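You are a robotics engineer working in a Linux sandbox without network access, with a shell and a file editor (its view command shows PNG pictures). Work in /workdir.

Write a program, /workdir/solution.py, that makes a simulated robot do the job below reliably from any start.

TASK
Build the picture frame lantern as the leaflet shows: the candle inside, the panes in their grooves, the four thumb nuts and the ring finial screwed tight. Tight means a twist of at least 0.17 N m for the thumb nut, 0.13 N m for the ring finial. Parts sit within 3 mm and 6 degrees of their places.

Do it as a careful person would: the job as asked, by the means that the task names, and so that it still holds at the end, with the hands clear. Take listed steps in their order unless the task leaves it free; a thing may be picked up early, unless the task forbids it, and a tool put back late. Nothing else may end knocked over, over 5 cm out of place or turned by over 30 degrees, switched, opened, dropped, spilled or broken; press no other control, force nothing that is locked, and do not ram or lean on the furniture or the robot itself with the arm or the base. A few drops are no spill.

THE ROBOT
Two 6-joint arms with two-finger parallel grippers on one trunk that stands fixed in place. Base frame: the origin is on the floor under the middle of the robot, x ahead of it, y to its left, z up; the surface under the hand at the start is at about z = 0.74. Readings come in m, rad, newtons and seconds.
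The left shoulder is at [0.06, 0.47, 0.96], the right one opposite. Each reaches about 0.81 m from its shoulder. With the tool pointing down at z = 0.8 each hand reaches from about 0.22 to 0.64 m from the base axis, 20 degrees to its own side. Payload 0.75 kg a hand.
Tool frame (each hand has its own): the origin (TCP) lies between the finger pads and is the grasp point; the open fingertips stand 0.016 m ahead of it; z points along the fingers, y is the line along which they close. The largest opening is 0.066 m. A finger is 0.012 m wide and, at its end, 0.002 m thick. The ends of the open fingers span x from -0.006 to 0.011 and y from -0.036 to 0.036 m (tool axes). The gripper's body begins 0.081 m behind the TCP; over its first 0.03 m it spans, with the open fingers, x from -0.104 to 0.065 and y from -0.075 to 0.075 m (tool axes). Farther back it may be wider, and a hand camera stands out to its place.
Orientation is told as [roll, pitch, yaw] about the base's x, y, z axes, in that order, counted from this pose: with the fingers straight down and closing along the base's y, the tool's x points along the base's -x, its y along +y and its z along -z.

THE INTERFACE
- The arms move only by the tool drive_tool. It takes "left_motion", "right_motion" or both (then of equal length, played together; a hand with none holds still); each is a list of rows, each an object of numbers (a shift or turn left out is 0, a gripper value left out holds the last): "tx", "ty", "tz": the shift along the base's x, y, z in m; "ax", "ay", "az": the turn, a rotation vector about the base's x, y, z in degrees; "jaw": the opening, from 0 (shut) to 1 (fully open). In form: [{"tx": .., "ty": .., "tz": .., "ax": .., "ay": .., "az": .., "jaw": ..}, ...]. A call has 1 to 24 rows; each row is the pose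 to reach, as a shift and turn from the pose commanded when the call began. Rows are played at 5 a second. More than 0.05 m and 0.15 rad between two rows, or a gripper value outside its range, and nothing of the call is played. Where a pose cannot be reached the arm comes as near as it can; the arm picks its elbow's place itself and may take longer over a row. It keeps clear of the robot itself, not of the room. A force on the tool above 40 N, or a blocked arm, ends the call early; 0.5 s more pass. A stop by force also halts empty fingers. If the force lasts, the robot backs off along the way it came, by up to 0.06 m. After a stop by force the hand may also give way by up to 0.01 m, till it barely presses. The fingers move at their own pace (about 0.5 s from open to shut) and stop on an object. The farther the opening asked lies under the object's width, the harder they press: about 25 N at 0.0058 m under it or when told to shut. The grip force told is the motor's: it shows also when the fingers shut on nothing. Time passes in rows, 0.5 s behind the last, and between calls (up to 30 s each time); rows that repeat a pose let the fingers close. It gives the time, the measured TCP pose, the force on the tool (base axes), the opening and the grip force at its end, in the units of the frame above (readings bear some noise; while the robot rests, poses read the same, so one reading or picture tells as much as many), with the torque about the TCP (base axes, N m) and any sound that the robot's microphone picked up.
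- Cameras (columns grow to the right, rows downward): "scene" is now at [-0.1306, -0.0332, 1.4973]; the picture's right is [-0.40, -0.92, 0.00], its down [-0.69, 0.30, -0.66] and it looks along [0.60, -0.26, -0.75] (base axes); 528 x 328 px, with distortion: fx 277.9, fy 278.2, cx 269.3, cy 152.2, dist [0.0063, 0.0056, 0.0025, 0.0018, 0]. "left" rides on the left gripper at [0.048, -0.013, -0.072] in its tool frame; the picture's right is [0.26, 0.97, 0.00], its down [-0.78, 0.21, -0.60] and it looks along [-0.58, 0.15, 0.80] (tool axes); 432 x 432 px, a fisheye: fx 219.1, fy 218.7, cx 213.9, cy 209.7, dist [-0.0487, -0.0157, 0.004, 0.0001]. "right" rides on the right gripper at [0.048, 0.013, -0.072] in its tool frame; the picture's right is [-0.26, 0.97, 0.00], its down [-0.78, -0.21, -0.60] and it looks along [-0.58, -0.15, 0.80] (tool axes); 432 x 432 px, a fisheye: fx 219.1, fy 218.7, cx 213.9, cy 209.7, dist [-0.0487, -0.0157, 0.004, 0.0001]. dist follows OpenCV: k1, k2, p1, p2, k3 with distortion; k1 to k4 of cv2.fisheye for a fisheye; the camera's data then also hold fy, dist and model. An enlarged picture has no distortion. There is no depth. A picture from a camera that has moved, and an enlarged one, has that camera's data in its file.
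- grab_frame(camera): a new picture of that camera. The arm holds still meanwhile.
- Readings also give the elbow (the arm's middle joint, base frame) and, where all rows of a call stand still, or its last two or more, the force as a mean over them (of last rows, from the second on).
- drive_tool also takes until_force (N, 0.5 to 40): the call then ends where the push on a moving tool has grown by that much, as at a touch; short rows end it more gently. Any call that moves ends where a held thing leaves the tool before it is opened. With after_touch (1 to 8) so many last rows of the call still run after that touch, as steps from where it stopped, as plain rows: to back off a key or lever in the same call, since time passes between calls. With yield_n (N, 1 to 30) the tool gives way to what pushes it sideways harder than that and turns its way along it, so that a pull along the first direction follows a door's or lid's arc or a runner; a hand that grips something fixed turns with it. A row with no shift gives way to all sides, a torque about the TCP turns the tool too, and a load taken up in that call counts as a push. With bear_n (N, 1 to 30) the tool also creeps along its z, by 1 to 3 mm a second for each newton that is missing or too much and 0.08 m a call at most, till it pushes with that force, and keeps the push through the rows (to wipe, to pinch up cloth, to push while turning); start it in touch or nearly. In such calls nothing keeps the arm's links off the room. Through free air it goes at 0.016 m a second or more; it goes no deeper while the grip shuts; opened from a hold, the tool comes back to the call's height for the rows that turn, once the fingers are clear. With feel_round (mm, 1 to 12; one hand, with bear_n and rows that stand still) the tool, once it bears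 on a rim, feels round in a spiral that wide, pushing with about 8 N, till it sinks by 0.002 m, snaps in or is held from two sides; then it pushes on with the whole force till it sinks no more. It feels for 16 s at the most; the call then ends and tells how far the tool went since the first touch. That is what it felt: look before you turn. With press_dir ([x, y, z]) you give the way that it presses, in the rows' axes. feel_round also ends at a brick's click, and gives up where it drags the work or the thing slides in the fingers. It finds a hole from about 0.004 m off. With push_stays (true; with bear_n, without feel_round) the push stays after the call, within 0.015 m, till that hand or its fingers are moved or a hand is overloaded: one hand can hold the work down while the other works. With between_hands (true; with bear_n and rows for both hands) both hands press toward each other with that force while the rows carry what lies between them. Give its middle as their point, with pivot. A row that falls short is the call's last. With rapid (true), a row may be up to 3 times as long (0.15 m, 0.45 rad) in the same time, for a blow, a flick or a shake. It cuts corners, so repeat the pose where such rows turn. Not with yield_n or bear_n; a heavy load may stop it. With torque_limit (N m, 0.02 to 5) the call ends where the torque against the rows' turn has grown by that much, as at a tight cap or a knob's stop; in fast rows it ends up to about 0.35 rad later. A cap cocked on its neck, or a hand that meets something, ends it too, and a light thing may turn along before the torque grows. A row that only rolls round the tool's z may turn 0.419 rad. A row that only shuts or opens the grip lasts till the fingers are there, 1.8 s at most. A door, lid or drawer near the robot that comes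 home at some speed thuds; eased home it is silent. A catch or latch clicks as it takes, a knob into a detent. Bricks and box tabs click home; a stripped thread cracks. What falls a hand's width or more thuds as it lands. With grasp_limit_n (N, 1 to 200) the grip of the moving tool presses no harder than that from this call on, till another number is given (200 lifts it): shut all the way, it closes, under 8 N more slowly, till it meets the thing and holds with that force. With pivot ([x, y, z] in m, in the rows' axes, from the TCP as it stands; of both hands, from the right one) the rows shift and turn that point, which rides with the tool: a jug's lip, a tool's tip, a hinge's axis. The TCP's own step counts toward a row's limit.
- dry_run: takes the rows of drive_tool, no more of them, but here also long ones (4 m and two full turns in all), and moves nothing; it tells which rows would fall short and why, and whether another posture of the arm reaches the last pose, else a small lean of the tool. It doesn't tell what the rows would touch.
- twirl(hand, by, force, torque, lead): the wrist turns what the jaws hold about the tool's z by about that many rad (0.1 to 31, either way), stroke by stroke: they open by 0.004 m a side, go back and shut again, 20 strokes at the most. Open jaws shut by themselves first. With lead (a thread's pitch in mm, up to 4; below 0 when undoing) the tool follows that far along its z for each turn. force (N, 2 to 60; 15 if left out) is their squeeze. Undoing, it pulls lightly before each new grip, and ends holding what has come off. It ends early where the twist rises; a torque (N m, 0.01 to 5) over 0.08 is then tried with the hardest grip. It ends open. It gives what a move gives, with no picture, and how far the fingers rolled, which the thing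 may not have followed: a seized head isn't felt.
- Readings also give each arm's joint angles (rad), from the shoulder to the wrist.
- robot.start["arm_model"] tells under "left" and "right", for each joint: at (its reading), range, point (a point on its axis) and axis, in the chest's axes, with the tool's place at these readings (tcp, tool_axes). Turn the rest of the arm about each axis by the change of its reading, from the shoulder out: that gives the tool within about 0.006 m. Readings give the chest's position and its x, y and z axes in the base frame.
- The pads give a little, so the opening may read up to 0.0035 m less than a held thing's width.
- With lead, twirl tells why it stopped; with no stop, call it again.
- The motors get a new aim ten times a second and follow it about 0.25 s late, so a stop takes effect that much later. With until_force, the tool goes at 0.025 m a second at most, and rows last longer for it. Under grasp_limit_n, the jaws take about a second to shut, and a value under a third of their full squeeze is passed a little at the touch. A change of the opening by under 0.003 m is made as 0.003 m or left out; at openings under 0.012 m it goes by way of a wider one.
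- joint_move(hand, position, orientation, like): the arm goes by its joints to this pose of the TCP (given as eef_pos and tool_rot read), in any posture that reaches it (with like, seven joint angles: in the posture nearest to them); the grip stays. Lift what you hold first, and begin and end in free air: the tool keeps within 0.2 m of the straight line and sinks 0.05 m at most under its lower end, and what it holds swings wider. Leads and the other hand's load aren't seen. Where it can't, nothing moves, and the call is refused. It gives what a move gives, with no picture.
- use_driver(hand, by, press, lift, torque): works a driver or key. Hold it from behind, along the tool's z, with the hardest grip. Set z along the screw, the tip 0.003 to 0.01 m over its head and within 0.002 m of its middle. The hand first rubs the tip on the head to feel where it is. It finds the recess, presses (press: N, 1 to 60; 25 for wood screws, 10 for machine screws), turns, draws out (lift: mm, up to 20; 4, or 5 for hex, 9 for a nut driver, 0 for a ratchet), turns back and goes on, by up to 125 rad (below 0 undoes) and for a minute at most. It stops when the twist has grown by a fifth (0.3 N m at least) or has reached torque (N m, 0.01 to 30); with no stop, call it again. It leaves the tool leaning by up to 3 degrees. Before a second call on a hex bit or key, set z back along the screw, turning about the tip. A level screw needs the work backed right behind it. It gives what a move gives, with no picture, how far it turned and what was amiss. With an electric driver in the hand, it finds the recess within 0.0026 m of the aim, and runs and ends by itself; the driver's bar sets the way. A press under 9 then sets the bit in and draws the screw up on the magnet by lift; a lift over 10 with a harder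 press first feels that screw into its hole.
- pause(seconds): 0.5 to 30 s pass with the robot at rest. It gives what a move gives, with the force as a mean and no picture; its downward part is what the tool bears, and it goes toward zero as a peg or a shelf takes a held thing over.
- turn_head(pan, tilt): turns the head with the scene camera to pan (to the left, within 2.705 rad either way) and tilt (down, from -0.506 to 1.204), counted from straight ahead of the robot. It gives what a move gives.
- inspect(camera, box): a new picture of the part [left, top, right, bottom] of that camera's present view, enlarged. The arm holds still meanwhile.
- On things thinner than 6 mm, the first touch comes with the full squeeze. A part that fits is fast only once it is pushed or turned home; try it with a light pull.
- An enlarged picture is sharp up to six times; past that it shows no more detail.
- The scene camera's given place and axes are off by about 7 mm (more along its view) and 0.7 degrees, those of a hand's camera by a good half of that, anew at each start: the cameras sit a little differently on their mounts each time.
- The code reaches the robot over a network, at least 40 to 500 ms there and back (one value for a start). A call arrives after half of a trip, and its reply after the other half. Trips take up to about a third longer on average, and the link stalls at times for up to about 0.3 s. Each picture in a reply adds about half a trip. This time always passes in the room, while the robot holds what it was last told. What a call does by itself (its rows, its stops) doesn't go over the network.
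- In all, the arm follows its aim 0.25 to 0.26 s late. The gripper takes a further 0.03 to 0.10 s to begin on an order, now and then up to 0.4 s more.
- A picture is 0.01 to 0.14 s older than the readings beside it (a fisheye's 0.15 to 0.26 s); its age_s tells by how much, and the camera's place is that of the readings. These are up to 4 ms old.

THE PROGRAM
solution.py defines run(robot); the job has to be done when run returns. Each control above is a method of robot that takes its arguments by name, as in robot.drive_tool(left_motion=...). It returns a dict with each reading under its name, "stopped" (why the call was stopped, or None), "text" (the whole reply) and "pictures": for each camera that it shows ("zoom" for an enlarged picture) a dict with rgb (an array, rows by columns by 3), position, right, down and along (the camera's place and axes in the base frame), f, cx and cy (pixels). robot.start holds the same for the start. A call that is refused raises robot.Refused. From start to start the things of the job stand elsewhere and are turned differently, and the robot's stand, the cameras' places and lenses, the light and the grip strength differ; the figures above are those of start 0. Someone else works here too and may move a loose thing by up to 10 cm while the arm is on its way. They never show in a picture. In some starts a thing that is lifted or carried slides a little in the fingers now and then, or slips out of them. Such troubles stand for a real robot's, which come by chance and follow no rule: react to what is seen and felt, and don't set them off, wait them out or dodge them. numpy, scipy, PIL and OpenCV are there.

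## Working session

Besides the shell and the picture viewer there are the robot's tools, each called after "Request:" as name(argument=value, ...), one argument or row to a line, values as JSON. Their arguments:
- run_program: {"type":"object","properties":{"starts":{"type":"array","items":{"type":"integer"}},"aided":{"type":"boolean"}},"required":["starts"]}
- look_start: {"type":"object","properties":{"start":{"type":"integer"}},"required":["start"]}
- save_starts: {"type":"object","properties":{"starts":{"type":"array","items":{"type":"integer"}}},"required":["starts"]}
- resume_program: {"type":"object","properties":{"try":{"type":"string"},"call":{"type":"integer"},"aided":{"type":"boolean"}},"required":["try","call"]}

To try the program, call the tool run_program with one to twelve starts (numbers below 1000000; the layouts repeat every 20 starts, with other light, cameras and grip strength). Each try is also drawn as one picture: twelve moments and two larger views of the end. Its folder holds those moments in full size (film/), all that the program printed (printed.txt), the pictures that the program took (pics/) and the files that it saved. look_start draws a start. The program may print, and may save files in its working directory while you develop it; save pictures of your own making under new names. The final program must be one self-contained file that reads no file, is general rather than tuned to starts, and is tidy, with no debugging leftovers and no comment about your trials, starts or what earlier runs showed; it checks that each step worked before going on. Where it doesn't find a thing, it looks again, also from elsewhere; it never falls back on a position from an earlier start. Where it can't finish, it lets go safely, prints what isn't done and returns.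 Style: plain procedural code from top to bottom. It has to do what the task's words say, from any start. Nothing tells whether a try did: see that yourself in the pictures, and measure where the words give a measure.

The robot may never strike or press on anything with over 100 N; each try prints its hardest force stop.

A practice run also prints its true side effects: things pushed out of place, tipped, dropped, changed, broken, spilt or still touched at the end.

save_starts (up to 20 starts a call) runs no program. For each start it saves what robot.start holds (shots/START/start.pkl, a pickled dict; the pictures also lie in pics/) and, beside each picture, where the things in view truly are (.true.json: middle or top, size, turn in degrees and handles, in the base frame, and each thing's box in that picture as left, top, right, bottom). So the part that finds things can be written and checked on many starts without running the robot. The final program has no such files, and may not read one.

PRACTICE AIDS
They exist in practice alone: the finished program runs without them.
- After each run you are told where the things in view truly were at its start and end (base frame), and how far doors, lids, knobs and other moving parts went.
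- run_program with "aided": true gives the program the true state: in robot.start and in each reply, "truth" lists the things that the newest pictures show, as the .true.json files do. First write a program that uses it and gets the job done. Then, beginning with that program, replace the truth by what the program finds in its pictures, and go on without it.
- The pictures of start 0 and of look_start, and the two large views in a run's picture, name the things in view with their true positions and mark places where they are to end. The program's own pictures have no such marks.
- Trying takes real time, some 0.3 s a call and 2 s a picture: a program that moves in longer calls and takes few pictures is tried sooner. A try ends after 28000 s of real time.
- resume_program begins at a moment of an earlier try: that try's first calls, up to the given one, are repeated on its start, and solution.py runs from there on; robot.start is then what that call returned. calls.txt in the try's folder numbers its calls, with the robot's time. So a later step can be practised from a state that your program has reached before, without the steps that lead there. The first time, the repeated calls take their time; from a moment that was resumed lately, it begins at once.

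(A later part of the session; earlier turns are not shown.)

```bash
cd /workdir; cat src/00_head.py src/10_shapes.py
```

```text
"""Builds the picture frame lantern.

The cutting mat's printed grid is the reference for all measuring: it gives the true pose of a
camera from one picture, and with that each arm is calibrated. Parts are found and measured by
fitting their edges to pictures. Lengths are in m and poses are 4 x 4 matrices in the world frame,
which is the robot's base frame levelled on the mat. Part shapes are written in mm.
"""
from itertools import product
from types import SimpleNamespace

import cv2
import numpy as np
from scipy import ndimage
from scipy.spatial import ConvexHull
from scipy.spatial.transform import Rotation

MM = 0.001
DEG = np.pi / 180
X, Y, Z = np.eye(3)
S = SimpleNamespace()  # everything that is learnt during a run


class Trouble(Exception):
    """A step did not work."""


# ---------------------------------------------------------------- poses

def frame(rotation=np.eye(3), position=(0, 0, 0)):
    pose = np.eye(4)
    pose[:3, :3] = rotation
    pose[:3, 3] = position
    return pose


def turn(vector):
    return Rotation.from_rotvec(vector).as_matrix()


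def shift(x=0.0, y=0.0, z=0.0):
    return frame(position=(x, y, z))


def spin(angle, axis=Z):
    return frame(turn(angle * axis))


def inverse(pose):
    return np.linalg.inv(pose)


def apply(pose, points):
    return np.asarray(points) @ pose[:3, :3].T + pose[:3, 3]


def nudge(pose, step):
    """Shifts a pose by step[:3] and turns it about its own origin by step[3:]."""
    return frame(turn(step[3:]) @ pose[:3, :3], pose[:3, 3] + step[:3])


def gap(goal, pose):
    """The step that nudges pose to goal."""
    rotation = Rotation.from_matrix(goal[:3, :3] @ pose[:3, :3].T)
    return np.r_[goal[:3, 3] - pose[:3, 3], rotation.as_rotvec()]


def norm(vectors):
    return np.linalg.norm(vectors, axis=-1)


def unit(vectors):
    return vectors / np.maximum(norm(vectors), 1e-12)[..., None]


def wrap(value, period):
    return (value + period / 2) % period - period / 2


def heading(pose):
    return np.arctan2(pose[1, 0], pose[0, 0])


def tilt(pose):
    return np.arccos(np.clip(pose[2, 2], -1, 1))


def upright(pose):
    return shift(*pose[:3, 3]) @ spin(heading(pose))


def spread(lateral, height, lean, yaw):
    """Standard deviations of a pose, given in mm and degrees."""
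    return np.array([lateral * MM, lateral * MM, height * MM, lean * DEG, lean * DEG, yaw * DEG])


# ---------------------------------------------------------------- shapes
# A shape is a list of edge samples and of convex solids. A sample is a row of point, tangent and
# radius: with a radius it stands for the outline of a round body about that tangent.

def stroke(a, b, radius=0.0, spacing=3.0):
    a, b = np.array(a, float), np.array(b, float)
    count = int(np.clip(norm(b - a) / spacing, 1, 14))
    along = (np.arange(count)[:, None] + 0.5) / count
    rows = np.c_[a + (b - a) * along, np.tile(unit(b - a), (count, 1)), np.full(count, radius)]
    return [rows, rows * [1, 1, 1, 1, 1, 1, -1]] if radius else [rows]


def outline(corners):
    return [rows for a, b in zip(corners, np.roll(corners, -1, 0)) for rows in stroke(a, b)]


def oblong(width, depth, z, at=(0, 0)):
    signs = [(-1, -1), (1, -1), (1, 1), (-1, 1)]
    return np.array([[at[0] + sx * width / 2, at[1] + sy * depth / 2, z] for sx, sy in signs])


def circle(diameter, z, at=(0, 0)):
    angle = np.linspace(0, 2 * np.pi, int(np.clip(diameter * 1.6, 12, 48)), endpoint=False)
    cos, sin, zero = np.cos(angle), np.sin(angle), 0 * angle
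    return [np.c_[at[0] + diameter / 2 * cos, at[1] + diameter / 2 * sin, zero + z, -sin, cos, zero, zero]]


def block(low, high):
    """Edges and solid between two outlines."""
    sides = [rows for a, b in zip(low, high) for rows in stroke(a, b)]
    return outline(low) + outline(high) + sides + [ConvexHull(np.r_[low, high])]


def barrel(diameter, low, high, at=(0, 0)):
    rims = circle(diameter, low, at) + circle(diameter, high, at)
    return stroke((*at, low), (*at, high), diameter / 2, 2.0) + [ConvexHull(np.concatenate(rims)[:, :3])]


def drum(diameter, low, high, at=(0, 0)):
    return barrel(diameter, low, high, at) + circle(diameter, low, at) + circle(diameter, high, at)


def slab(width, depth, low, high, at=(0, 0)):
    return [ConvexHull(np.r_[oblong(width, depth, low, at), oblong(width, depth, high, at)])]


def ball(centre, radius, tangents):
    rows = [[*centre, *tangent, side * radius] for tangent in tangents for side in (1, -1)]
    return [np.array(rows), ConvexHull(centre + radius * unit(np.r_[np.eye(3), -np.eye(3), CUBE]))]


def skin(hull):
    """Points all along the edges of a solid."""
    ends = hull.points[np.unique(np.sort(hull.simplices[:, [0, 1, 1, 2, 2, 0]].reshape(-1, 2)), axis=0)]
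    points = np.concatenate([np.linspace(a, b, int(norm(b - a) / 2.5) + 2) for a, b in ends])
    return np.r_[hull.points, points[np.unique((points / 3).round(), axis=0, return_index=True)[1]]]


def shape(pieces):
    edges = np.concatenate([piece for piece in pieces if isinstance(piece, np.ndarray)] + [np.zeros((0, 7))])
    hulls = [piece for piece in pieces if isinstance(piece, ConvexHull)]
    corners = np.concatenate([hull.points for hull in hulls]) * MM
    inner = [(hull.points[::len(hull.points) // 7 | 1] + hull.points.mean(0)) / 2 * MM for hull in hulls]
    low, high = corners.min(0), corners.max(0)
    return SimpleNamespace(
        edges=edges * [MM, MM, MM, 1, 1, 1, MM], skin=np.concatenate([skin(hull) for hull in hulls]) * MM,
        corners=corners, inner=np.concatenate(inner), hulls=[hull.points * MM for hull in hulls],
        solids=[np.unique(hull.equations.round(6), axis=0) * [1, 1, 1, MM] for hull in hulls],
        middle=(low + high) / 2, half=(high - low) / 2, radius=norm(corners - (low + high) / 2).max())


def joined(parts):
    """One shape of several parts, in the frame of the first."""
    pieces = []
    for part in parts:
        pose, form = inverse(parts[0].pose) @ part.pose, part.kind.form
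        edges = form.edges
        pieces += [np.c_[apply(pose, edges[:, :3]) / MM, edges[:, 3:6] @ pose[:3, :3].T, edges[:, 6:] / MM]]
        pieces += [ConvexHull(apply(pose, hull) / MM) for hull in form.hulls]
    return shape(pieces)


# ---------------------------------------------------------------- the kit

CUBE = np.r_[oblong(2, 2, -1), oblong(2, 2, 1)]
RODS = oblong(100, 100, 0)[:, :2]


def base_shape():
    pieces = block(oblong(136, 136, 0), oblong(136, 136, 18)) + circle(37.5, 18)
    for at in RODS:
        pieces += outline(oblong(21.2, 21.2, 18, at)) + barrel(5.8, 19, 131, at) + barrel(6, 134, 144, at)
    return shape(pieces)


def ring_shape():
    tangents = unit(np.array([X, Y, Z, X + Y, X - Y]))
    return shape([piece for angle in np.arange(0.5, 16) * np.pi / 8
                  for piece in ball(apply(spin(angle), [24.4, 0, 4.85]), 4.85, tangents)])


def post_shape():
    quarter = np.array([[2.2, -9.85, 0], [9.85, -9.85, 0], [9.85, -2.2, 0], [6, -2.2, 0], [6, 2.2, 0]])
    foot = np.concatenate([apply(spin(k * np.pi / 2), quarter) for k in range(4)])
    pieces = outline(foot + 116 * Z) + circle(7, 116) + slab(19.7, 19.7, 0, 116)
    for k, corner in enumerate(foot):
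        pieces += stroke(corner, corner + 116 * Z) if k % 5 < 3 else []
        pieces += stroke(corner, foot[k + 1]) if k % 5 < 2 else []
    return shape(pieces)


def pane_shape(whole=True):
    """The frame and its wires; if not whole, without what a holder hides."""
    pieces = slab(86.6, 2.8, 99.6, 108) + slab(86.6, 2.8, 0, 8.4) * whole
    for side in (1, -1):
        pieces += slab(8.4, 2.8, 0, 108, (39.1 * side, 0))
        pieces += stroke((-33 * side, 0, 11), (33 * side, 0, 97), 0.9, 12) if whole else outline(oblong(8.4, 2.8, 0, (39.1 * side, 0)))
        for x, low, high in ((43.3, 0, 108), (34.9, 8.4 if whole else 22, 99.6)):
            rim = np.insert([[-x, low], [-x, high], [x, high], [x, low]], 1, 1.4 * side, 1)
            pieces += outline(rim) if whole else [rows for a, b in zip(rim, rim[1:]) for rows in stroke(a, b)]
    return shape(pieces)


def crown_shape():
    pieces = [piece for width in (128, 68) for z in (0, 8) for piece in outline(oblong(width, width, z))]
    for side in (49, -49):
        pieces += slab(30, 128, 0, 8, (side, 0)) + slab(128, 30, 0, 8, (0, side))
    return shape(pieces + [piece for at in RODS for piece in circle(7.4, 8, at)])


def roof_shape():
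    levels = [oblong(80, 80, 7), oblong(80, 80, 11), oblong(28, 28, 35), oblong(28, 28, 49)]
    pieces = [piece for low, high in zip(levels, levels[1:]) for piece in block(low, high)]
    return shape(pieces + barrel(6, 50, 69) + slab(66, 66, 0, 7))


def finial_shape():
    pieces = barrel(18, 0, 12) + circle(18, 0.7) + circle(18, 12)
    for angle in np.arange(24) * np.pi / 12:
        pieces += ball(29.2 * Z + apply(spin(angle, Y), 14.4 * X), 2.4, [apply(spin(angle, Y), Z)])
    return shape(pieces)


def bars_shape(*bars):
    return shape([piece for width, depth, height, at in bars
                  for piece in block(oblong(width, depth, 0, at), oblong(width, depth, height, at))])


def hold(x, y, z, width, yaw=0, lean=0, scope=180):
    """A place to hold a part, across the y of its pose. The hand may lean by scope from lean, about that y."""
    return SimpleNamespace(pose=shift(x * MM, y * MM, z * MM) @ spin(yaw * DEG) @ spin(lean * DEG, Y),
                           width=width * MM, scope=scope * DEG)


def kind(name, form, period, colour="pale", count=1, holds=(), rack=None, raised=0, reversible=False, rights=0):
    """period: the turn after which it looks the same, 0 if it is round. It comes on a rack, raised by so much.
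    reversible: it is the same upside down. rights: the tilt from which it safely rights itself on the mat."""
    return SimpleNamespace(
        name=name, form=form, bulk=form, racked=form, period=period * DEG, colour=colour, count=count, holds=holds,
        rack=rack, raised=raised * MM, reversible=reversible, rights=rights * DEG)


HOLDER = kind("pane holder", bars_shape((68, 7, 20, (0, 5.4)), (68, 7, 20, (0, -5.4))), 180)
CROSS = kind("cross", bars_shape((70, 10, 10, (0, 0)), (10, 70, 10, (0, 0))), 90)
BARS = kind("pair of bars", bars_shape((10, 139, 12, (20, 0)), (10, 139, 12, (-20, 0))), 180)
PEG = kind("peg", shape(drum(5, 0, 17)), 0)

PANE_HOLDS = [hold(0, 0, 100, 3, scope=50), *[hold(x, 0, 100, 3, scope=50) for x in (-28, 28)],
              *[hold(35.3, 0, z, 3, lean=90, scope=70) for z in (93, 73, 54, 35, 15)]]

BASE = kind("base", base_shape(), 90)
CROWN = kind("crown plate", crown_shape(), 90, holds=[hold(0, 49, 6.5, 30, yaw) for yaw in (0, 180)],
             rack=BARS, raised=12, reversible=True, rights=10)
ROOF = kind("roof", roof_shape(), 90, "dark", holds=[hold(0, 0, 42, 28)], rights=25)
POST = kind("post", post_shape(), 90, "dark", 4, [hold(0, 0, z, 20) for z in (62, 95)], PEG, reversible=True)
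PANE = kind("pane", pane_shape(), 180, "brass", 4, PANE_HOLDS, HOLDER, reversible=True)
RING = kind("beaded ring", ring_shape(), 22.5, holds=[hold(0, 0, 6.5, 57)],
            rack=CROSS, raised=10, reversible=True, rights=20)
CANDLE = kind("candle", shape(drum(28, 0, 59)), 0, holds=[hold(0, 0, 40, 28)], rights=5)
HOOD = kind("hood", shape(drum(46, 0, 8) + circle(9.4, 12)), 0, holds=[hold(0, 0, 6.5, 46)], rights=25)
CUP = kind("candle cup", shape(drum(36, 0, 26) + circle(31.5, 26)), 0, "brass", holds=[hold(0, 0, 14, 36)], rights=20)
FINIAL = kind("ring finial", finial_shape(), 180, "brass", rights=10,
              holds=[hold(0, 0, 7.5, 18), hold(0, 0, 29.2, 33, 90)])
NUT = kind("thumb nut", shape(barrel(22, 0, 13) + circle(22, 0.7) + circle(22, 13)), 0, "brass", 4,
           [hold(0, 0, 7.5, 22)], rights=20)
KINDS = [BASE, CROWN, ROOF, POST, PANE, RING, CANDLE, HOOD, CUP, FINIAL, NUT]
PANE.racked, PANE.bulk = pane_shape(False), bars_shape((86.6, 2.8, 108, (0, 0)))

FINGER = shape([ConvexHull(np.r_[oblong(9, 2, 16, (0, 1)), oblong(16, 24, -55, (0, 12)), oblong(62, 18, -55, (0, 15))])]
               + slab(44, 20, -81, -55, (0, 16)))
PALM = shape(slab(54, 150, -115, -81) + slab(40, 60, -110, -66, (46, 0)) + slab(169, 64, -150, -85, (-19.5, 0))
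             + slab(80, 80, -260, -115))
```

```bash
cd /workdir; cat src/20_vision.py
```

```text
# ---------------------------------------------------------------- pictures

GRID = 0.02


def make_view(picture):
    left, _, right = np.linalg.svd(np.stack([picture["right"], picture["down"], picture["along"]], 1))
    pose = frame(left @ right, picture["position"])
    return SimpleNamespace(
        rgb=np.asarray(picture["rgb"], np.float32), pose=pose, told=pose, slopes=None, seen=None,
        focal=np.array([picture["f"], picture.get("fy", picture["f"])]),
        centre=np.array([picture["cx"], picture["cy"]]),
        fisheye=picture["dist"] if picture.get("model") == "fisheye" else None)


def project(view, points):
    local = (np.asarray(points) - view.pose[:3, 3]) @ view.pose[:3, :3]
    if view.fisheye is None:
        scale = 1 / np.maximum(local[..., 2], 1e-4)
    else:
        off_axis = norm(local[..., :2]) + 1e-12
        angle = np.arctan2(off_axis, local[..., 2])
        scale = angle * np.polyval([*view.fisheye[::-1], 1], angle ** 2) / off_axis
    return view.centre + view.focal * local[..., :2] * scale[..., None]


def rays(view, pixels):
    """Directions of the pixels of an undistorted picture, in the camera's axes."""
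    flat = (pixels - view.centre) / view.focal
    return unit(np.concatenate([flat, np.ones_like(flat[..., :1])], -1))


def in_picture(view, pixels, border=4):
    return ((pixels > border) & (pixels < np.array(view.rgb.shape[1::-1]) - 1 - border)).all(-1)


def pick_pixels(image, pixels):
    flat = pixels.reshape(-1, 2).astype(np.float32)
    padded = np.r_[flat, np.zeros((256 - len(flat) % 256, 2), np.float32)].reshape(-1, 256, 2)
    values = cv2.remap(image, padded, None, cv2.INTER_LINEAR, borderMode=cv2.BORDER_REPLICATE)
    return values.reshape(-1, *image.shape[2:])[:len(flat)].reshape(pixels.shape[:-1] + image.shape[2:])


def is_blue(rgb):
    return (rgb[..., 2] > 1.12 * rgb[..., 0] + 5) & (rgb[..., 2] > 60)


def grid_points(view, blur=1.3):
    """Points on the mat's lines: their rays, and the normals of the planes that hold the lines."""
    light = np.log(view.rgb @ np.float32([0.6, 0.4, 0]) + 10)
    gx, gy, xx, xy, yy = (ndimage.gaussian_filter(light, blur, order=order)
                          for order in ((0, 1), (1, 0), (0, 2), (1, 1), (2, 0)))
    mean, half = (xx + yy) / 2, np.hypot((xx - yy) / 2, xy)
    angle = 0.5 * np.arctan2(2 * xy, xx - yy) + np.pi / 2
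    across = np.stack([np.cos(angle), np.sin(angle)], -1)
    crest = across * ((gx * across[..., 0] + gy * across[..., 1]) / np.maximum(half - mean, 1e-9))[..., None]
    smooth = cv2.GaussianBlur(view.rgb, (0, 0), 1.0)
    level = np.exp(ndimage.gaussian_filter(light, 3))
    grain = np.percentile(np.r_[(half * level)[is_blue(smooth)], 0], 25) / level
    ridge = (half - mean > np.maximum(0.012 / blur ** 2, 9 * grain)) & (abs(mean + half) < 0.35 * (half - mean))
    ridge &= (abs(crest) < 0.5).all(-1)
    pixels, across = np.argwhere(ridge)[:, ::-1] + crest[ridge], across[ridge]
    one, other = (pick_pixels(smooth, pixels + across * side * 3.5 * blur) for side in (1, -1))
    keep = is_blue(one) & is_blue(other) & in_picture(view, pixels)
    keep &= abs(np.log((one[:, 0] + 10) / (other[:, 0] + 10))) < 0.15
    pixels, across = pixels[keep], across[keep]
    sight = rays(view, pixels)
    return sight, unit(np.cross(sight, rays(view, pixels + across[:, ::-1] * [1, -1])))


def lock_on_grid(sight, planes, pose):
    """A first camera pose in the grid's frame, from the lines' directions and their spacing."""
    rotation, position = pose[:3, :3], pose[:3, 3].copy()
    for scale in (0.2, 0.15, 0.1, 0.06, 0.04, 0.03, 0.03):
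        normals = planes @ rotation.T
        line = np.eye(3)[abs(normals[:, :2]).argmin(1)]
        miss, slope = (normals * line).sum(1), np.cross(normals, line)
        weighted = slope.T / (1 + (miss / scale) ** 2) ** 2
        rotation = turn(-np.linalg.solve(weighted @ slope + 1e-3 * np.eye(3), weighted @ miss)) @ rotation
    down = sight @ rotation.T
    heights = position[2] + np.arange(-0.03, 0.03, 0.0005)
    runs = [(down[:, axis] / -down[:, 2])[line[:, axis] == 0] for axis in (0, 1)]
    waves = np.stack([np.exp(2j * np.pi / GRID * np.outer(heights, run[::2])).sum(1) for run in runs], 1)
    best = abs(waves).sum(1).argmax()
    position[:2] += wrap(-np.angle(waves[best]) * GRID / (2 * np.pi) - position[:2], GRID)
    position[2] = heights[best]
    return frame(rotation, position)


def fit_grid(sight, planes, focal, guess, rough):
    """The camera pose that the mat's grid gives, the one nearest to guess, or None."""
    start = inverse(S.grid) @ guess
    steep = (sight @ start[:3, :3].T)[:, 2] < -0.25
    sight, planes = sight[steep], planes[steep]
    if len(sight) < 300:
        return None
    pose = lock_on_grid(sight, planes, start) if rough else start
    lie = abs(planes @ pose[:3, :3].T)[:, :2]
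    straight = lie.min(1) < 0.12
    sight, axis = sight[straight], lie.argmax(1)[straight]
    rows = np.arange(len(axis))
    if min(axis.sum(), len(axis) - axis.sum()) < 100:
        return None
    for scale in (12, 8, 6, 4, 3, 2, 1.5, 1, 1, 1):
        down = sight @ pose[:3, :3].T
        reach = down * (pose[2, 3] / -down[:, 2])[:, None]
        place = (pose[:3, 3] + reach)[rows, axis]
        line = np.round(place / GRID).astype(int)
        miss = place - line * GRID - S.misprint[axis, line % 200]
        slope = np.eye(3)[axis]
        slope[:, 2] = -down[rows, axis] / down[:, 2]
        noise = np.hypot(0.5 * norm(reach) * norm(slope) / focal, 0.15 * MM)
        slope = np.c_[slope, np.cross(reach, slope)]
        weighted = slope.T / (1 + (miss / noise / scale) ** 2) ** 2 / noise ** 2
        certainty = weighted @ slope + np.eye(6)
        pose = nudge(pose, -np.linalg.solve(certainty, weighted @ miss))
        pose[:2, 3] = start[:2, 3] + wrap(pose[:2, 3] - start[:2, 3], GRID)
    good = abs(miss) < 2 * noise
    if good.mean() < 0.7:
        return None
    axes = np.kron(np.eye(2), S.grid[:3, :3])
    return SimpleNamespace(pose=S.grid @ pose, certainty=axes @ certainty @ axes.T / 10,
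                           axis=axis[good], line=line[good] % 200, miss=miss[good])


def edge_slopes(view):
    """The picture without the mat's lines, and its colour gradients."""
    if view.slopes is None:
        width = 2 * int(1.0 * MM * view.focal[0] / (view.pose[2, 3] - S.grid[2, 3]) + 2) + 1
        opened = cv2.morphologyEx(view.rgb, cv2.MORPH_OPEN, np.ones((width, width), np.uint8))
        printed = is_blue(opened) & (view.rgb[..., 2] > 0.97 * view.rgb[..., 0])
        view.plain = cv2.GaussianBlur(np.where(printed[..., None], opened, view.rgb), (0, 0), 0.8)
        view.slopes = [cv2.Scharr(view.plain, -1, *order, scale=1 / 32) for order in ((1, 0), (0, 1))]
    return view.slopes


def blocked(points, eye, form, pose, margin):
    """Which of the points a shape, grown by margin, hides from the eye."""
    hidden = np.zeros(len(points), bool)
    eye, points = apply(inverse(pose), eye), apply(inverse(pose), points)
    near = np.flatnonzero(norm(np.cross(unit(points - eye), form.middle - eye)) < form.radius + 2 * abs(margin))
    for planes in form.solids if len(near) else []:
        at_eye = planes[:, :3] @ eye + planes[:, 3] - margin
        at_point = points[near] @ planes[:, :3].T + planes[:, 3] - margin
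        crossing = at_eye / np.where(abs(at_eye - at_point) < 1e-12, 1e-12, at_eye - at_point)
        enter = np.where(at_eye > 0, np.where(at_point < 0, crossing, 2), 0).max(1)
        leave = np.where((at_eye <= 0) & (at_point > 0), crossing, 1).min(1)
        hidden[near] |= enter < leave
    return hidden


def visible_edges(view, form, pose, others):
    """The edge samples in sight: their indices, points and the directions across them."""
    eye = view.pose[:3, 3]
    points, tangents = apply(pose, form.edges[:, :3]), form.edges[:, 3:6] @ pose[:3, :3].T
    sideways = np.cross(tangents, unit(points - eye))
    across, radius = unit(sideways), form.edges[:, 6:]
    sine = radius / norm(np.cross(points - eye, tangents))[:, None].clip(1e-6)
    sine = sine.clip(-1, 1)
    points = points + radius * (across * np.sqrt(1 - sine ** 2) + np.cross(tangents, across) * sine)
    seen = (norm(sideways) > 0.2) & in_picture(view, project(view, points))
    seen &= ~blocked(points, eye, form, pose, -0.15 * MM)
    for other, place, margin in others:
        seen[seen] = ~blocked(points[seen], eye, other, place, margin)
    return np.flatnonzero(seen), points[seen], across[seen]


def edge_peaks(view, points, across, reach, count=6):
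    """The picture's strongest edges across each sample: their offsets, strengths and a pixel's size."""
    pixels = project(view, points)
    normal = (project(view, points + 1e-4 * across) - pixels) / 1e-4
    tangent = unit(project(view, points + 1e-4 * np.cross(across, unit(points - view.pose[:3, 3]))) - pixels)
    square = tangent[:, ::-1] * [1, -1]
    pixel = 1 / abs((normal * square).sum(1))
    step = max(0.5 * np.median(pixel), reach / 150)
    offsets = np.arange(-int(reach / step) - 4, int(reach / step) + 5) * step
    spots = pixels[:, None] + normal[:, None] * offsets[:, None]
    gx, gy = (pick_pixels(slope, spots) for slope in edge_slopes(view))
    crosswise, lengthwise = (norm(gx * way[:, None, :1] + gy * way[:, None, 1:]) for way in (square, tangent))
    before, middle, after = crosswise[:, :-2], crosswise[:, 1:-1], crosswise[:, 2:]
    contrast = (crosswise - lengthwise).clip(0) / (pick_pixels(view.plain, spots).mean(-1) + 40)
    strength = np.where((middle > before) & (middle >= after), contrast[:, 1:-1], 0)
    strength *= in_picture(view, spots[:, 1:-1], 2)
    exact = offsets[1:-1] + step * (after - before) / (2 * (2 * middle - before - after)).clip(1e-6)
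    best = np.argsort(-strength, 1)[:, :count]
    strength = np.take_along_axis(strength, best, 1)
    found = np.where(strength > 0, np.take_along_axis(exact, best, 1), 1.0)
    return found, strength ** 2 / (strength ** 2 + 0.04 ** 2), pixel


def match_edges(slope, found, strength, pixel, certainty, centre, starts, widths):
    """Improves many trial steps at once; gives the best step and how well each sample matches."""
    steps = starts
    for width in widths:
        scale = np.hypot(width, 0.7 * pixel)
        miss = found - (steps @ slope.T)[..., None]
        match = strength * np.exp(-0.5 * (miss / scale[:, None]) ** 2)
        miss = np.take_along_axis(miss, match.argmax(-1)[..., None], -1)[..., 0]
        match = match.max(-1)
        score = match.sum(1) - ((steps - centre) @ certainty * (steps - centre)).sum(1)
        keep = np.argsort(-score)[:max(1, min(len(steps) // 2, 60))]
        steps, miss, match = steps[keep], miss[keep], match[keep]
        weighted = slope.T * (match / scale ** 2 / 4)[:, None]
        total = weighted @ slope + certainty
        pull = weighted @ miss[..., None] + ((centre - steps) @ certainty)[..., None]
        steps = steps + np.linalg.solve(total, pull)[..., 0]
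    return steps[0], match[0]


def fit_shape(views, form, guess, doubt, about=None):
    """Fits a shape's edges to pictures. views: pairs of a view and what may hide the shape in it.

    doubt: the standard deviations of guess, in the frame about or else at the shape's middle.
    The result holds the pose and the share of the edges that were matched, also for each view.
    """
    about = shift(*apply(guess, form.middle)) if about is None else about
    axes, offset = np.kron(np.eye(2), about[:3, :3]), inverse(about) @ guess
    pose, certainty = about, axes @ np.diag(1 / doubt ** 2) @ axes.T
    chance = np.random.default_rng(0)
    lever = norm(apply(offset, form.corners)).max()
    wide = max(doubt[:3].max(), doubt[3:].max() * lever / 2, 0.5 * MM)
    for search, reach in ((True, 3 * wide), (wide > 2 * MM, 2.5 * MM), (False, 1.2 * MM)):
        parts, owner = [], []
        for number, (view, others) in enumerate(views):
            _, points, across = visible_edges(view, form, pose @ offset, others)
            if len(points):
                slope = np.c_[across, np.cross(points - pose[:3, 3], across)]
                parts.append((slope, *edge_peaks(view, points, across, reach)))
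                owner += [number] * len(points)
        if len(owner) < 12:
            return SimpleNamespace(pose=guess, share=0.0, shares=np.zeros(len(views)), count=0)
        starts, widths = np.zeros((1, 6)), np.array([4, 3, 2, 1.5, 1, 1]) * 0.1 * MM
        if search:
            size = 1.0 if reach > 2.5 * MM else 0.8 * MM / wide
            starts = np.r_[starts, chance.normal(size=(500 if wide > MM else 100, 6)) * doubt * size @ axes.T]
            widths = np.geomspace(max(0.4 * wide * size, 0.4 * MM), 0.2 * MM, 9)
        step, match = match_edges(*map(np.concatenate, zip(*parts)), certainty, gap(about, pose), starts, widths)
        pose = nudge(pose, step)
    shares = np.bincount(owner, match, len(views)) / np.bincount(owner, minlength=len(views)).clip(8)
    return SimpleNamespace(pose=pose @ offset, share=match.mean(), shares=shares, count=len(match))
```

```bash
cd /workdir; cat src/30_arm.py src/50_plan.py
```

```text
# ---------------------------------------------------------------- arms

JOINTS = [0, 1, 3, 4, 5, 6]
OPEN = 0.066
FINGERS_DOWN = frame(np.diag([-1.0, 1.0, -1.0]))
SLACK = np.array([5.5, 11.5, 7.0, 2.5, 1.5, 5.0]) * 1e-3  # how far friction lets each joint trail its aim
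SOFTNESS = np.array([0, 38, 30, 95, 30, 0]) * 1e-3  # how far the hand's weight bends each joint, for each m of lever
ENCODER_NOISE = 0.5e-3
CALIBRATION_DOUBT = np.r_[[0.04] * 6, [4 * MM] * 3, [0.008] * 3, [0.02] * 3, [0.01] * 3]


def make_arm(name, start):
    model, chest = start["arm_model"][name], np.array(start["chest position"])
    left, _, right = np.linalg.svd(np.array(model["tool_axes"]).T)
    arm = SimpleNamespace(
        name=name, at=np.array(model["at"])[JOINTS], limits=np.array(model["range"])[JOINTS],
        pivots=np.array(model["point"])[JOINTS] + chest, axes=unit(np.array(model["axis"])[JOINTS]),
        end=frame(left @ right, np.array(model["tcp"]) + chest),
        calibration=np.zeros(18), sightings=[], correction=np.zeros(6), sag=np.zeros(6),
        drags=[0.05], held=None, grip=None, width=0, lens=make_view(start["pictures"][name]))
    read_arm(arm, start)
    arm.aim = arm.joints.copy()
    arm.mount = inverse(forward(arm, arm.joints)[0]) @ arm.lens.told
    return arm


def read_arm(arm, reply):
    told = frame(Rotation.from_euler("xyz", reply[arm.name + "_tool_rot"]).as_matrix(), reply[arm.name + "_eef_pos"])
    arm.joints = np.array(reply[arm.name + "_joint angles"])[JOINTS]
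    pose, slope = forward(arm, arm.joints)
    scale = np.array([5, 5, 5, 1, 1, 1.0])
    slope, miss = slope * scale[:, None], gap(told @ FINGERS_DOWN, pose) * scale
    arm.joints += np.linalg.solve(slope.T @ slope + np.eye(6), slope.T @ miss)
    arm.opening, arm.squeeze = reply[arm.name + "_grip_width"], reply[arm.name + "_finger_force"]
    arm.force, arm.torque = np.array(reply[arm.name + "_ft_force"]), np.array(reply[arm.name + "_moment"])


def forward(arm, joints):
    """The tool's pose at these joint angles, and its slope with respect to them."""
    rotations = turn(arm.axes * (joints - arm.at)[:, None])
    pose, pivots, axes = np.eye(4), [], []
    for rotation, pivot, axis in zip(rotations, arm.pivots, arm.axes):
        pivots.append(apply(pose, pivot))
        axes.append(pose[:3, :3] @ axis)
        pose = pose @ frame(rotation, pivot - rotation @ pivot)
    pose = pose @ arm.end
    return pose, np.c_[np.cross(axes, pose[:3, 3] - pivots), axes].T


def stand(arm):
    return nudge(np.eye(4), arm.calibration[12:])


def zeros(arm):
    return arm.calibration[:6] + arm.correction


def tool_pose(arm, joints=None):
    """Where the tool truly is."""
    return stand(arm) @ forward(arm, (arm.joints if joints is None else joints) + zeros(arm))[0]


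def camera_mount(arm):
    return nudge(arm.mount, arm.calibration[6:12])


def solve_joints(arm, goal, joints):
    """The joint readings at which the tool is truly at goal, or None."""
    goal, joints = inverse(stand(arm)) @ goal, joints + zeros(arm)
    for _ in range(40):
        pose, slope = forward(arm, joints)
        miss = gap(goal, pose)
        if norm(miss) < 1e-6:
            joints = joints - zeros(arm)
            inside = (joints > arm.limits[:, 0] + 0.05) & (joints < arm.limits[:, 1] - 0.05)
            return joints if inside.all() and joints[2] > 0.3 else None
        step = np.linalg.solve(slope.T @ slope + 1e-6 * np.eye(6), slope.T @ miss)
        joints = joints + step * min(1, 0.4 / abs(step).max())
    return None


def camera_slopes(arm, joints):
    """The camera's pose and its slopes with respect to the joints and to the calibration."""
    tool, by_joints = forward(arm, joints + arm.calibration[:6])
    camera = stand(arm) @ tool @ camera_mount(arm)
    by_joints[:3] += np.cross(by_joints[3:].T, apply(tool, camera_mount(arm)[:3, 3]) - tool[:3, 3]).T
    by_stand = np.eye(6)
    by_stand[:3, 3:] = np.cross(np.eye(3), camera[:3, 3]).T
    return camera, by_joints, np.c_[by_joints, np.kron(np.eye(2), tool[:3, :3]), by_stand]


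def calibrate(arm):
    """Fits the joints' zeros, the camera's mount and the arm's stand to all camera poses seen so far."""
    for _ in range(3):
        total = np.diag(CALIBRATION_DOUBT ** -2)
        pull = -total @ arm.calibration
        for joints, seen in arm.sightings:
            camera, by_joints, slope = camera_slopes(arm, joints)
            weight = np.linalg.inv(np.linalg.inv(seen.certainty) + by_joints @ by_joints.T * ENCODER_NOISE ** 2)
            miss = gap(seen.pose, camera)
            weight /= 1 + miss @ weight @ miss / 30
            total += slope.T @ weight @ slope
            pull += slope.T @ weight @ miss
        arm.calibration += np.linalg.solve(total, pull)


def command(name, **arguments):
    reply = getattr(S.robot, name)(**arguments)
    for arm in S.arms:
        if arm.name + "_eef_pos" in reply:
            read_arm(arm, reply)
            if arm.held is not None:
                arm.held.pose = tool_pose(arm) @ inverse(arm.grip)
    return reply


def play(arm, aims, jaw, **options):
    """Plays joint aims as the rows of one call; tells whether all of them were played."""
    start = forward(arm, arm.aim)[0]
    rows = []
    for aim in aims:
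        step = gap(forward(arm, aim)[0], start)
        rows.append(dict(zip(("tx", "ty", "tz", "ax", "ay", "az"), map(float, np.r_[step[:3], step[3:] / DEG]))))
        if jaw is not None:
            rows[-1]["jaw"] = float(np.clip(jaw / OPEN, 0, 1))
    reply = command("drive_tool", **{arm.name + "_motion": rows}, **options)
    done = not reply["stopped"] and "out of reach" not in reply["text"]
    arm.aim = aims[-1].copy() if done else arm.joints.copy()
    if arm.held is not None and "left the tool" in (reply["stopped"] or ""):
        lose_hold(arm)
    return done


def lose_hold(arm):
    part, arm.held = arm.held, None
    part.lost = True
    raise Trouble(f"the {part.kind.name} is not in the hand")


def drive(arm, aims, jaw=None, **options):
    """Plays joint aims, with rows between those that lie far apart; tells whether all of them were played."""
    rows = [arm.aim]
    for aim in aims:
        step, change = gap(forward(arm, aim)[0], forward(arm, rows[-1])[0]), abs(aim - rows[-1])
        angle = change[5] / 0.41 if change[:5].max() < 1e-9 else max(norm(step[3:]), change.max() / 3) / 0.14
        rows += list(np.linspace(rows[-1], aim, int(max(norm(step[:3]) / 0.045, angle)) + 2)[1:])
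    return all(play(arm, rows[first:first + 24], jaw, **options) for first in range(1, len(rows), 24))


def take_over(arm):
    """Rows count from the commanded pose. A move to a stated pose, the present one, makes that known."""
    pose, arm.aim = forward(arm, arm.joints)[0], arm.joints.copy()
    orientation = Rotation.from_matrix((pose @ FINGERS_DOWN)[:3, :3]).as_euler("xyz")
    command("joint_move", hand=arm.name, position=pose[:3, 3].tolist(), orientation=orientation.tolist(),
            like=np.insert(arm.joints, 2, 0).tolist())


def reach(arm, goal):
    """The joint readings for a tool pose in the arm's usual posture, or None."""
    wrist = apply(goal, -0.2 * Z) - arm.pivots[1]
    if norm(wrist) > 0.62:
        return None
    bearing = np.arctan2(wrist[1], wrist[0])
    seed = np.array([bearing, 0.4, 1.3, 0, 1.4, 0])
    miss = gap(goal, tool_pose(arm, seed))
    seed[5] = np.clip(miss[3:] @ forward(arm, seed)[1][3:, 5], -2.9, 2.9)
    return solve_joints(arm, goal, seed)


def straight(arm, goal):
    """The joint path on which the tool goes straight to goal."""
    path = [arm.joints]
    start = tool_pose(arm, path[0])
    step = gap(goal, start)
    count = int(max(norm(step[:3]) / 0.01, norm(step[3:]) / 0.1)) + 1
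    for number in range(1, count + 1):
        path.append(solve_joints(arm, nudge(start, step * number / count), path[-1]))
        if path[-1] is None:
            raise Trouble("a pose is out of reach")
    return path[1:]


def aim_for(arm, joints, ways=0):
    """The aim that brings the joints to these angles against gravity, and against friction if they come these ways."""
    pose, slope = forward(arm, joints)
    levers = slope[2] + np.cross(slope[3:].T, -0.1 * pose[:3, 2])[:, 2]
    return joints + arm.sag + SOFTNESS * levers + SLACK * ways


def follow(arm, path, jaw=None, pace=1.0, **options):
    """Moves along a joint path, easing out. Each joint is led by what its friction holds it back."""
    corners = np.array([arm.joints, *path])
    fine = np.concatenate([np.linspace(a, b, int(abs(b - a).max() / 0.05) + 1, endpoint=False)
                           for a, b in zip(corners, corners[1:])] + [corners[-1:]])
    poses = [forward(arm, joints)[0] for joints in fine]
    steps = np.array([gap(b, a) for a, b in zip(poses, poses[1:])])
    time = np.r_[0, np.cumsum(np.maximum(norm(steps[:, :3]) / 0.03 / pace, norm(steps[:, 3:]) / 0.1) + 1e-9)]
    ticks = time[-1] * (1 - np.linspace(1, 0, int(1.4 * time[-1]) + 3) ** 1.4)
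    rows = np.array([np.interp(ticks, time, column) for column in fine.T]).T
    aims, lead, ways = [], arm.aim - corners[0], np.zeros(6)
    for before, joints in zip(rows, rows[1:]):
        ways = np.where(abs(joints - before) > 2e-4, np.sign(joints - before), ways)
        aims.append(np.where(ways == 0, joints + lead, aim_for(arm, joints, ways)))
    return drive(arm, aims + aims[-1:] * 2, jaw, **options)


def learn_sag(arm, ways):
    """Learns where the joints rest about their aim, after a free move in these directions."""
    surprise = abs(ways) * (arm.aim - aim_for(arm, arm.joints, ways))
    arm.sag += surprise - np.clip(0.4 * surprise, -4e-3, 4e-3)
    _sag(arm, ways)


def move(arm, path, jaw=None, pace=1.0):
    """Follows a path through free air."""
    before = ([arm.joints] + list(path))[-2]
    if not follow(arm, path, jaw, pace):
        raise Trouble(f"the {arm.name} arm was stopped on its way")
    learn_sag(arm, np.sign(path[-1] - before) * (abs(path[-1] - before) > 0.004))


# ---------------------------------------------------------------- planning

BITE = 11 * MM  # how far ahead of the TCP the fingertips hold a thing
SPARE = 16 * MM  # how much wider than a part the fingers open
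STRETCH = 0.594  # the farthest that the wrist is taken from the shoulder
STEEPEST = 56 * DEG  # the most that a hand leans
MAT = 6 * MM  # the mat's thickness


def inside(points, form, pose, margin):
    local = apply(inverse(pose), points)
    near = (abs(local - form.middle) < form.half + margin).all(1)
    if near.any():
        near[near] = np.any([(local[near] @ planes[:, :3].T + planes[:, 3] < margin).all(1) for planes in form.solids], 0)
    return near


def ground(points):
    """The height of the mat or the table under the points."""
    local, corners = apply(inverse(S.grid), points)[..., :2], apply(inverse(S.grid), S.mat)[:, :2]
    return S.grid[2, 3] - MAT * ((local < corners.min(0) - 2 * MM) | (local > corners.max(0) + 2 * MM)).any(-1)


def collides(shapes, parts):
    """Whether shapes, each with its pose and margin, meet the table, what stands behind the mat, or parts."""
    for form, pose, margin in shapes:
        corners, points = apply(pose, form.corners), apply(pose, form.skin)
        behind = corners[:, 0] - 0.15 * (corners[:, 2] - TABLE) > S.mat[:, 0].max() + 0.02
        if behind.any() or (corners[:, 2] < ground(corners) + margin).any():
            return True
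        for part in parts:
            other = part.kind.bulk
            apart = abs(apply(inverse(pose) @ part.pose, other.middle) - form.middle) - form.half
            if norm(apart.clip(0)) < other.radius + margin:
                if (inside(points, other, part.pose, margin).any()
                        or inside(apply(part.pose, other.skin), form, pose, margin).any()):
                    return True
    return False


def lowest(form, pose):
    return apply(pose, form.corners)[:, 2].min()


def highest(form, pose):
    return apply(pose, form.corners)[:, 2].max()


def clear_height(held):
    return 0.03 + max(highest(part.kind.form, part.pose) for part in known(held))


def column(arm, tool, rise, spacing=0.015, slanting=0.0):
    """Tool poses from tool upward, for the first slanting in the plane of the pads.

    They bend toward the shoulder where the arm could not reach.
    """
    poses, slant = [], Z - tool[:3, 1] * tool[2, 1]
    for height in np.linspace(0, max(rise, 0), int(max(rise, 0) / spacing) + 2):
        pose = shift(*slant[:2] / slant[2] * min(height, slanting), height) @ tool
        wrist = apply(pose, -0.2 * Z) - apply(stand(arm), arm.pivots[1])
        excess = max(norm(wrist[:2]) - np.sqrt(STRETCH ** 2 - wrist[2] ** 2), 0)
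        poses.append(shift(*-excess * unit(wrist[:2])) @ pose)
    return poses


def leaning(tool):
    return np.arccos(np.clip(-tool[2, 2], -1, 1))


def strain(arm, tool, straight_up):
    """The cost of a tool pose from which the hand has to go straight up so far; inf if it is out of reach."""
    wrists = np.array([apply(shift(z=height) @ tool, -0.2 * Z) for height in (0, straight_up)])
    stretch = norm(wrists - apply(stand(arm), arm.pivots[1])).max()
    joints = reach(arm, tool) if stretch < STRETCH else None
    if joints is None or abs(joints[5]) > 2.7 or abs(joints[3]) > 1.5 or joints[4] < 0.3:
        return np.inf
    return leaning(tool) / (10 * DEG) + 0.3 * abs(heading(tool @ FINGERS_DOWN)) + max(stretch - 0.565, 0) / 0.008


def has_room(arm, part, pose, way, straight_up):
    """Whether the open hand can come down to a part at pose."""
    tool, form, others = pose @ way.tool, part.kind.bulk, known(part)
    itself = [SimpleNamespace(kind=part.kind, pose=pose)]
    for step in column(arm, tool, max(clear_height(part) - lowest(form, pose), straight_up), slanting=0.02):
        shapes = hand_shapes(step, way.opening, 0.4 * MM)[:2] + [(PALM, step, 5 * MM)]
        if step[2, 3] < tool[2, 3] + 0.03 and collides(shapes, itself):
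            return False
        if norm(step[:2, 3] - tool[:2, 3]) > MM and tilt(pose) < 0.05:
            shapes.append((form, step @ inverse(way.tool), 8 * MM))
        if collides(shapes, others):
            return False
    return True


def access(arm, part, poses, way, straight_up):
    """Of some poses of a part, the one that the hand gets at best, with its cost."""
    costs = [strain(arm, pose @ way.tool, straight_up) for pose in poses]
    for number in np.argsort(costs):
        if costs[number] < np.inf and has_room(arm, part, poses[number], way, straight_up):
            return costs[number], poses[number]
    return np.inf, None


def turns(part_kind):
    return [spin(angle) for angle in np.arange(0, 2 * np.pi - 1e-6, part_kind.period or 15 * DEG)]


def ways_to_hold(part_kind):
    """Each way has the tool's pose in the part's frame as the hand comes (tool) and once it holds (grip).

    The two differ where a pane lies too flat: one finger goes under its edge, and it swings in line as it is lifted.
    """
    for number, place in enumerate(part_kind.holds):
        for lean in np.arange(-place.scope, place.scope + 1e-6, 5 * DEG if part_kind is not PANE else 10 * DEG):
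            pads = place.pose @ spin(lean, Y)
            for shy in (0, 3 * MM):
                grip = pads @ shift(z=BITE + shy) @ FINGERS_DOWN
                yield SimpleNamespace(tool=grip, grip=grip, place=place, opening=min(place.width + SPARE, OPEN),
                                      cost=3 * (number > 0) * (part_kind is not CROWN) + shy / MM, scoop=False)
            for slope in np.array([-50, -40, -30, -15, 15, 30, 40, 50]) * DEG if part_kind is PANE else []:
                for depth in (0.012, 0.007) if abs(lean) < 25 * DEG else ():
                    edge, ahead = place.pose @ shift(z=8 * MM) @ spin(lean, Y), shift(z=0.016 - depth) @ FINGERS_DOWN
                    rise = depth * np.tan(slope)
                    yield SimpleNamespace(
                        tool=edge @ spin(slope, X) @ shift(y=-rise / 2) @ ahead, grip=edge @ ahead, place=place,
                        opening=abs(rise) + place.width / np.cos(slope) + 7 * MM, scoop=True,
                        cost=(number > 0) + 4 + (0.012 - depth) / MM + abs(slope) / (8 * DEG) + abs(lean) / (10 * DEG))


def leans(poses, tool):
    """How far the hand leans at each of some poses of a part."""
    return np.arccos(np.clip(-np.array(poses)[:, 2] @ tool[:, 2], -1, 1))


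def takings(part, source):
    """Each way to hold a part at source, with the turns of the part at which the hand leans little enough."""
    sources = np.array([source @ twist for twist in turns(part.kind)])
    for way in ways_to_hold(part.kind):
        angles = leans(sources, way.tool)
        askew = abs(sources[:, 2] @ way.tool[:, 1])
        takes = sources[(angles < STEEPEST) & (askew < (1 if part.kind.period else 0.15 + askew.min()))]
        if len(takes) and not (way.scoop and tilt(source) < 10 * DEG):
            yield way, takes


def can_take(arm, part, source):
    return any(access(arm, part, takes, way, 0.03)[0] < np.inf for way, takes in takings(part, source))


def plan(arm, part, source, targets, entry, steepest=STEEPEST, exit=0.03, only=None):
    """The best way to take a part from source to one of the targets, or None.

    It has to go straight for exit at the source and for entry at the target, where the hand leans by steepest at most.
    only: the hold to use, if not any will do.
    """
    options, best = [], None
    for way, takes in takings(part, source):
        puts = np.array(targets)[leans(targets, way.grip) < steepest + 0.02]
        if len(puts) and (only is None or way.place is only and not way.scoop):
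            least = way.cost + (leans(takes, way.tool).min() + leans(puts, way.grip).min()) / (10 * DEG)
            options.append((least, way, takes, puts))
    for least, way, takes, puts in sorted(options, key=lambda option: option[0]):
        if best is not None and best.cost < least:
            break
        take, way.source = access(arm, part, takes, way, exit)
        if take < np.inf:
            holding = SimpleNamespace(tool=way.grip, opening=min(way.place.width + SPARE, OPEN))
            put, way.target = access(arm, part, puts, holding, entry + 0.012)
            way.cost += take + put
            if way.cost < (np.inf if best is None else best.cost):
                best = way
    return best


def free_spots(view, part):
    """Places on the mat with room for a part."""
    form, step = part.kind.form, 4 * MM
    x, y = np.meshgrid(*(np.arange(S.mat[:, axis].min() - 0.01, S.mat[:, axis].max() + 0.01, step) for axis in (0, 1)))
    points = np.stack([x, y, np.full(x.shape, S.grid[2, 3])], -1)
    edge_slopes(view)
    bare = is_blue(view.plain)
    if part.kind.rack is None:
        bare |= ndimage.binary_dilation(silhouette(view, form, part.pose), iterations=3)
    bare = ndimage.binary_closing(bare, iterations=2)[nearest_pixels(view, points)]
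    room = ndimage.distance_transform_cdt(bare) * step
    return points[::2, ::2][room[::2, ::2] > abs(form.corners[:, :2]).max() + 0.008]
```

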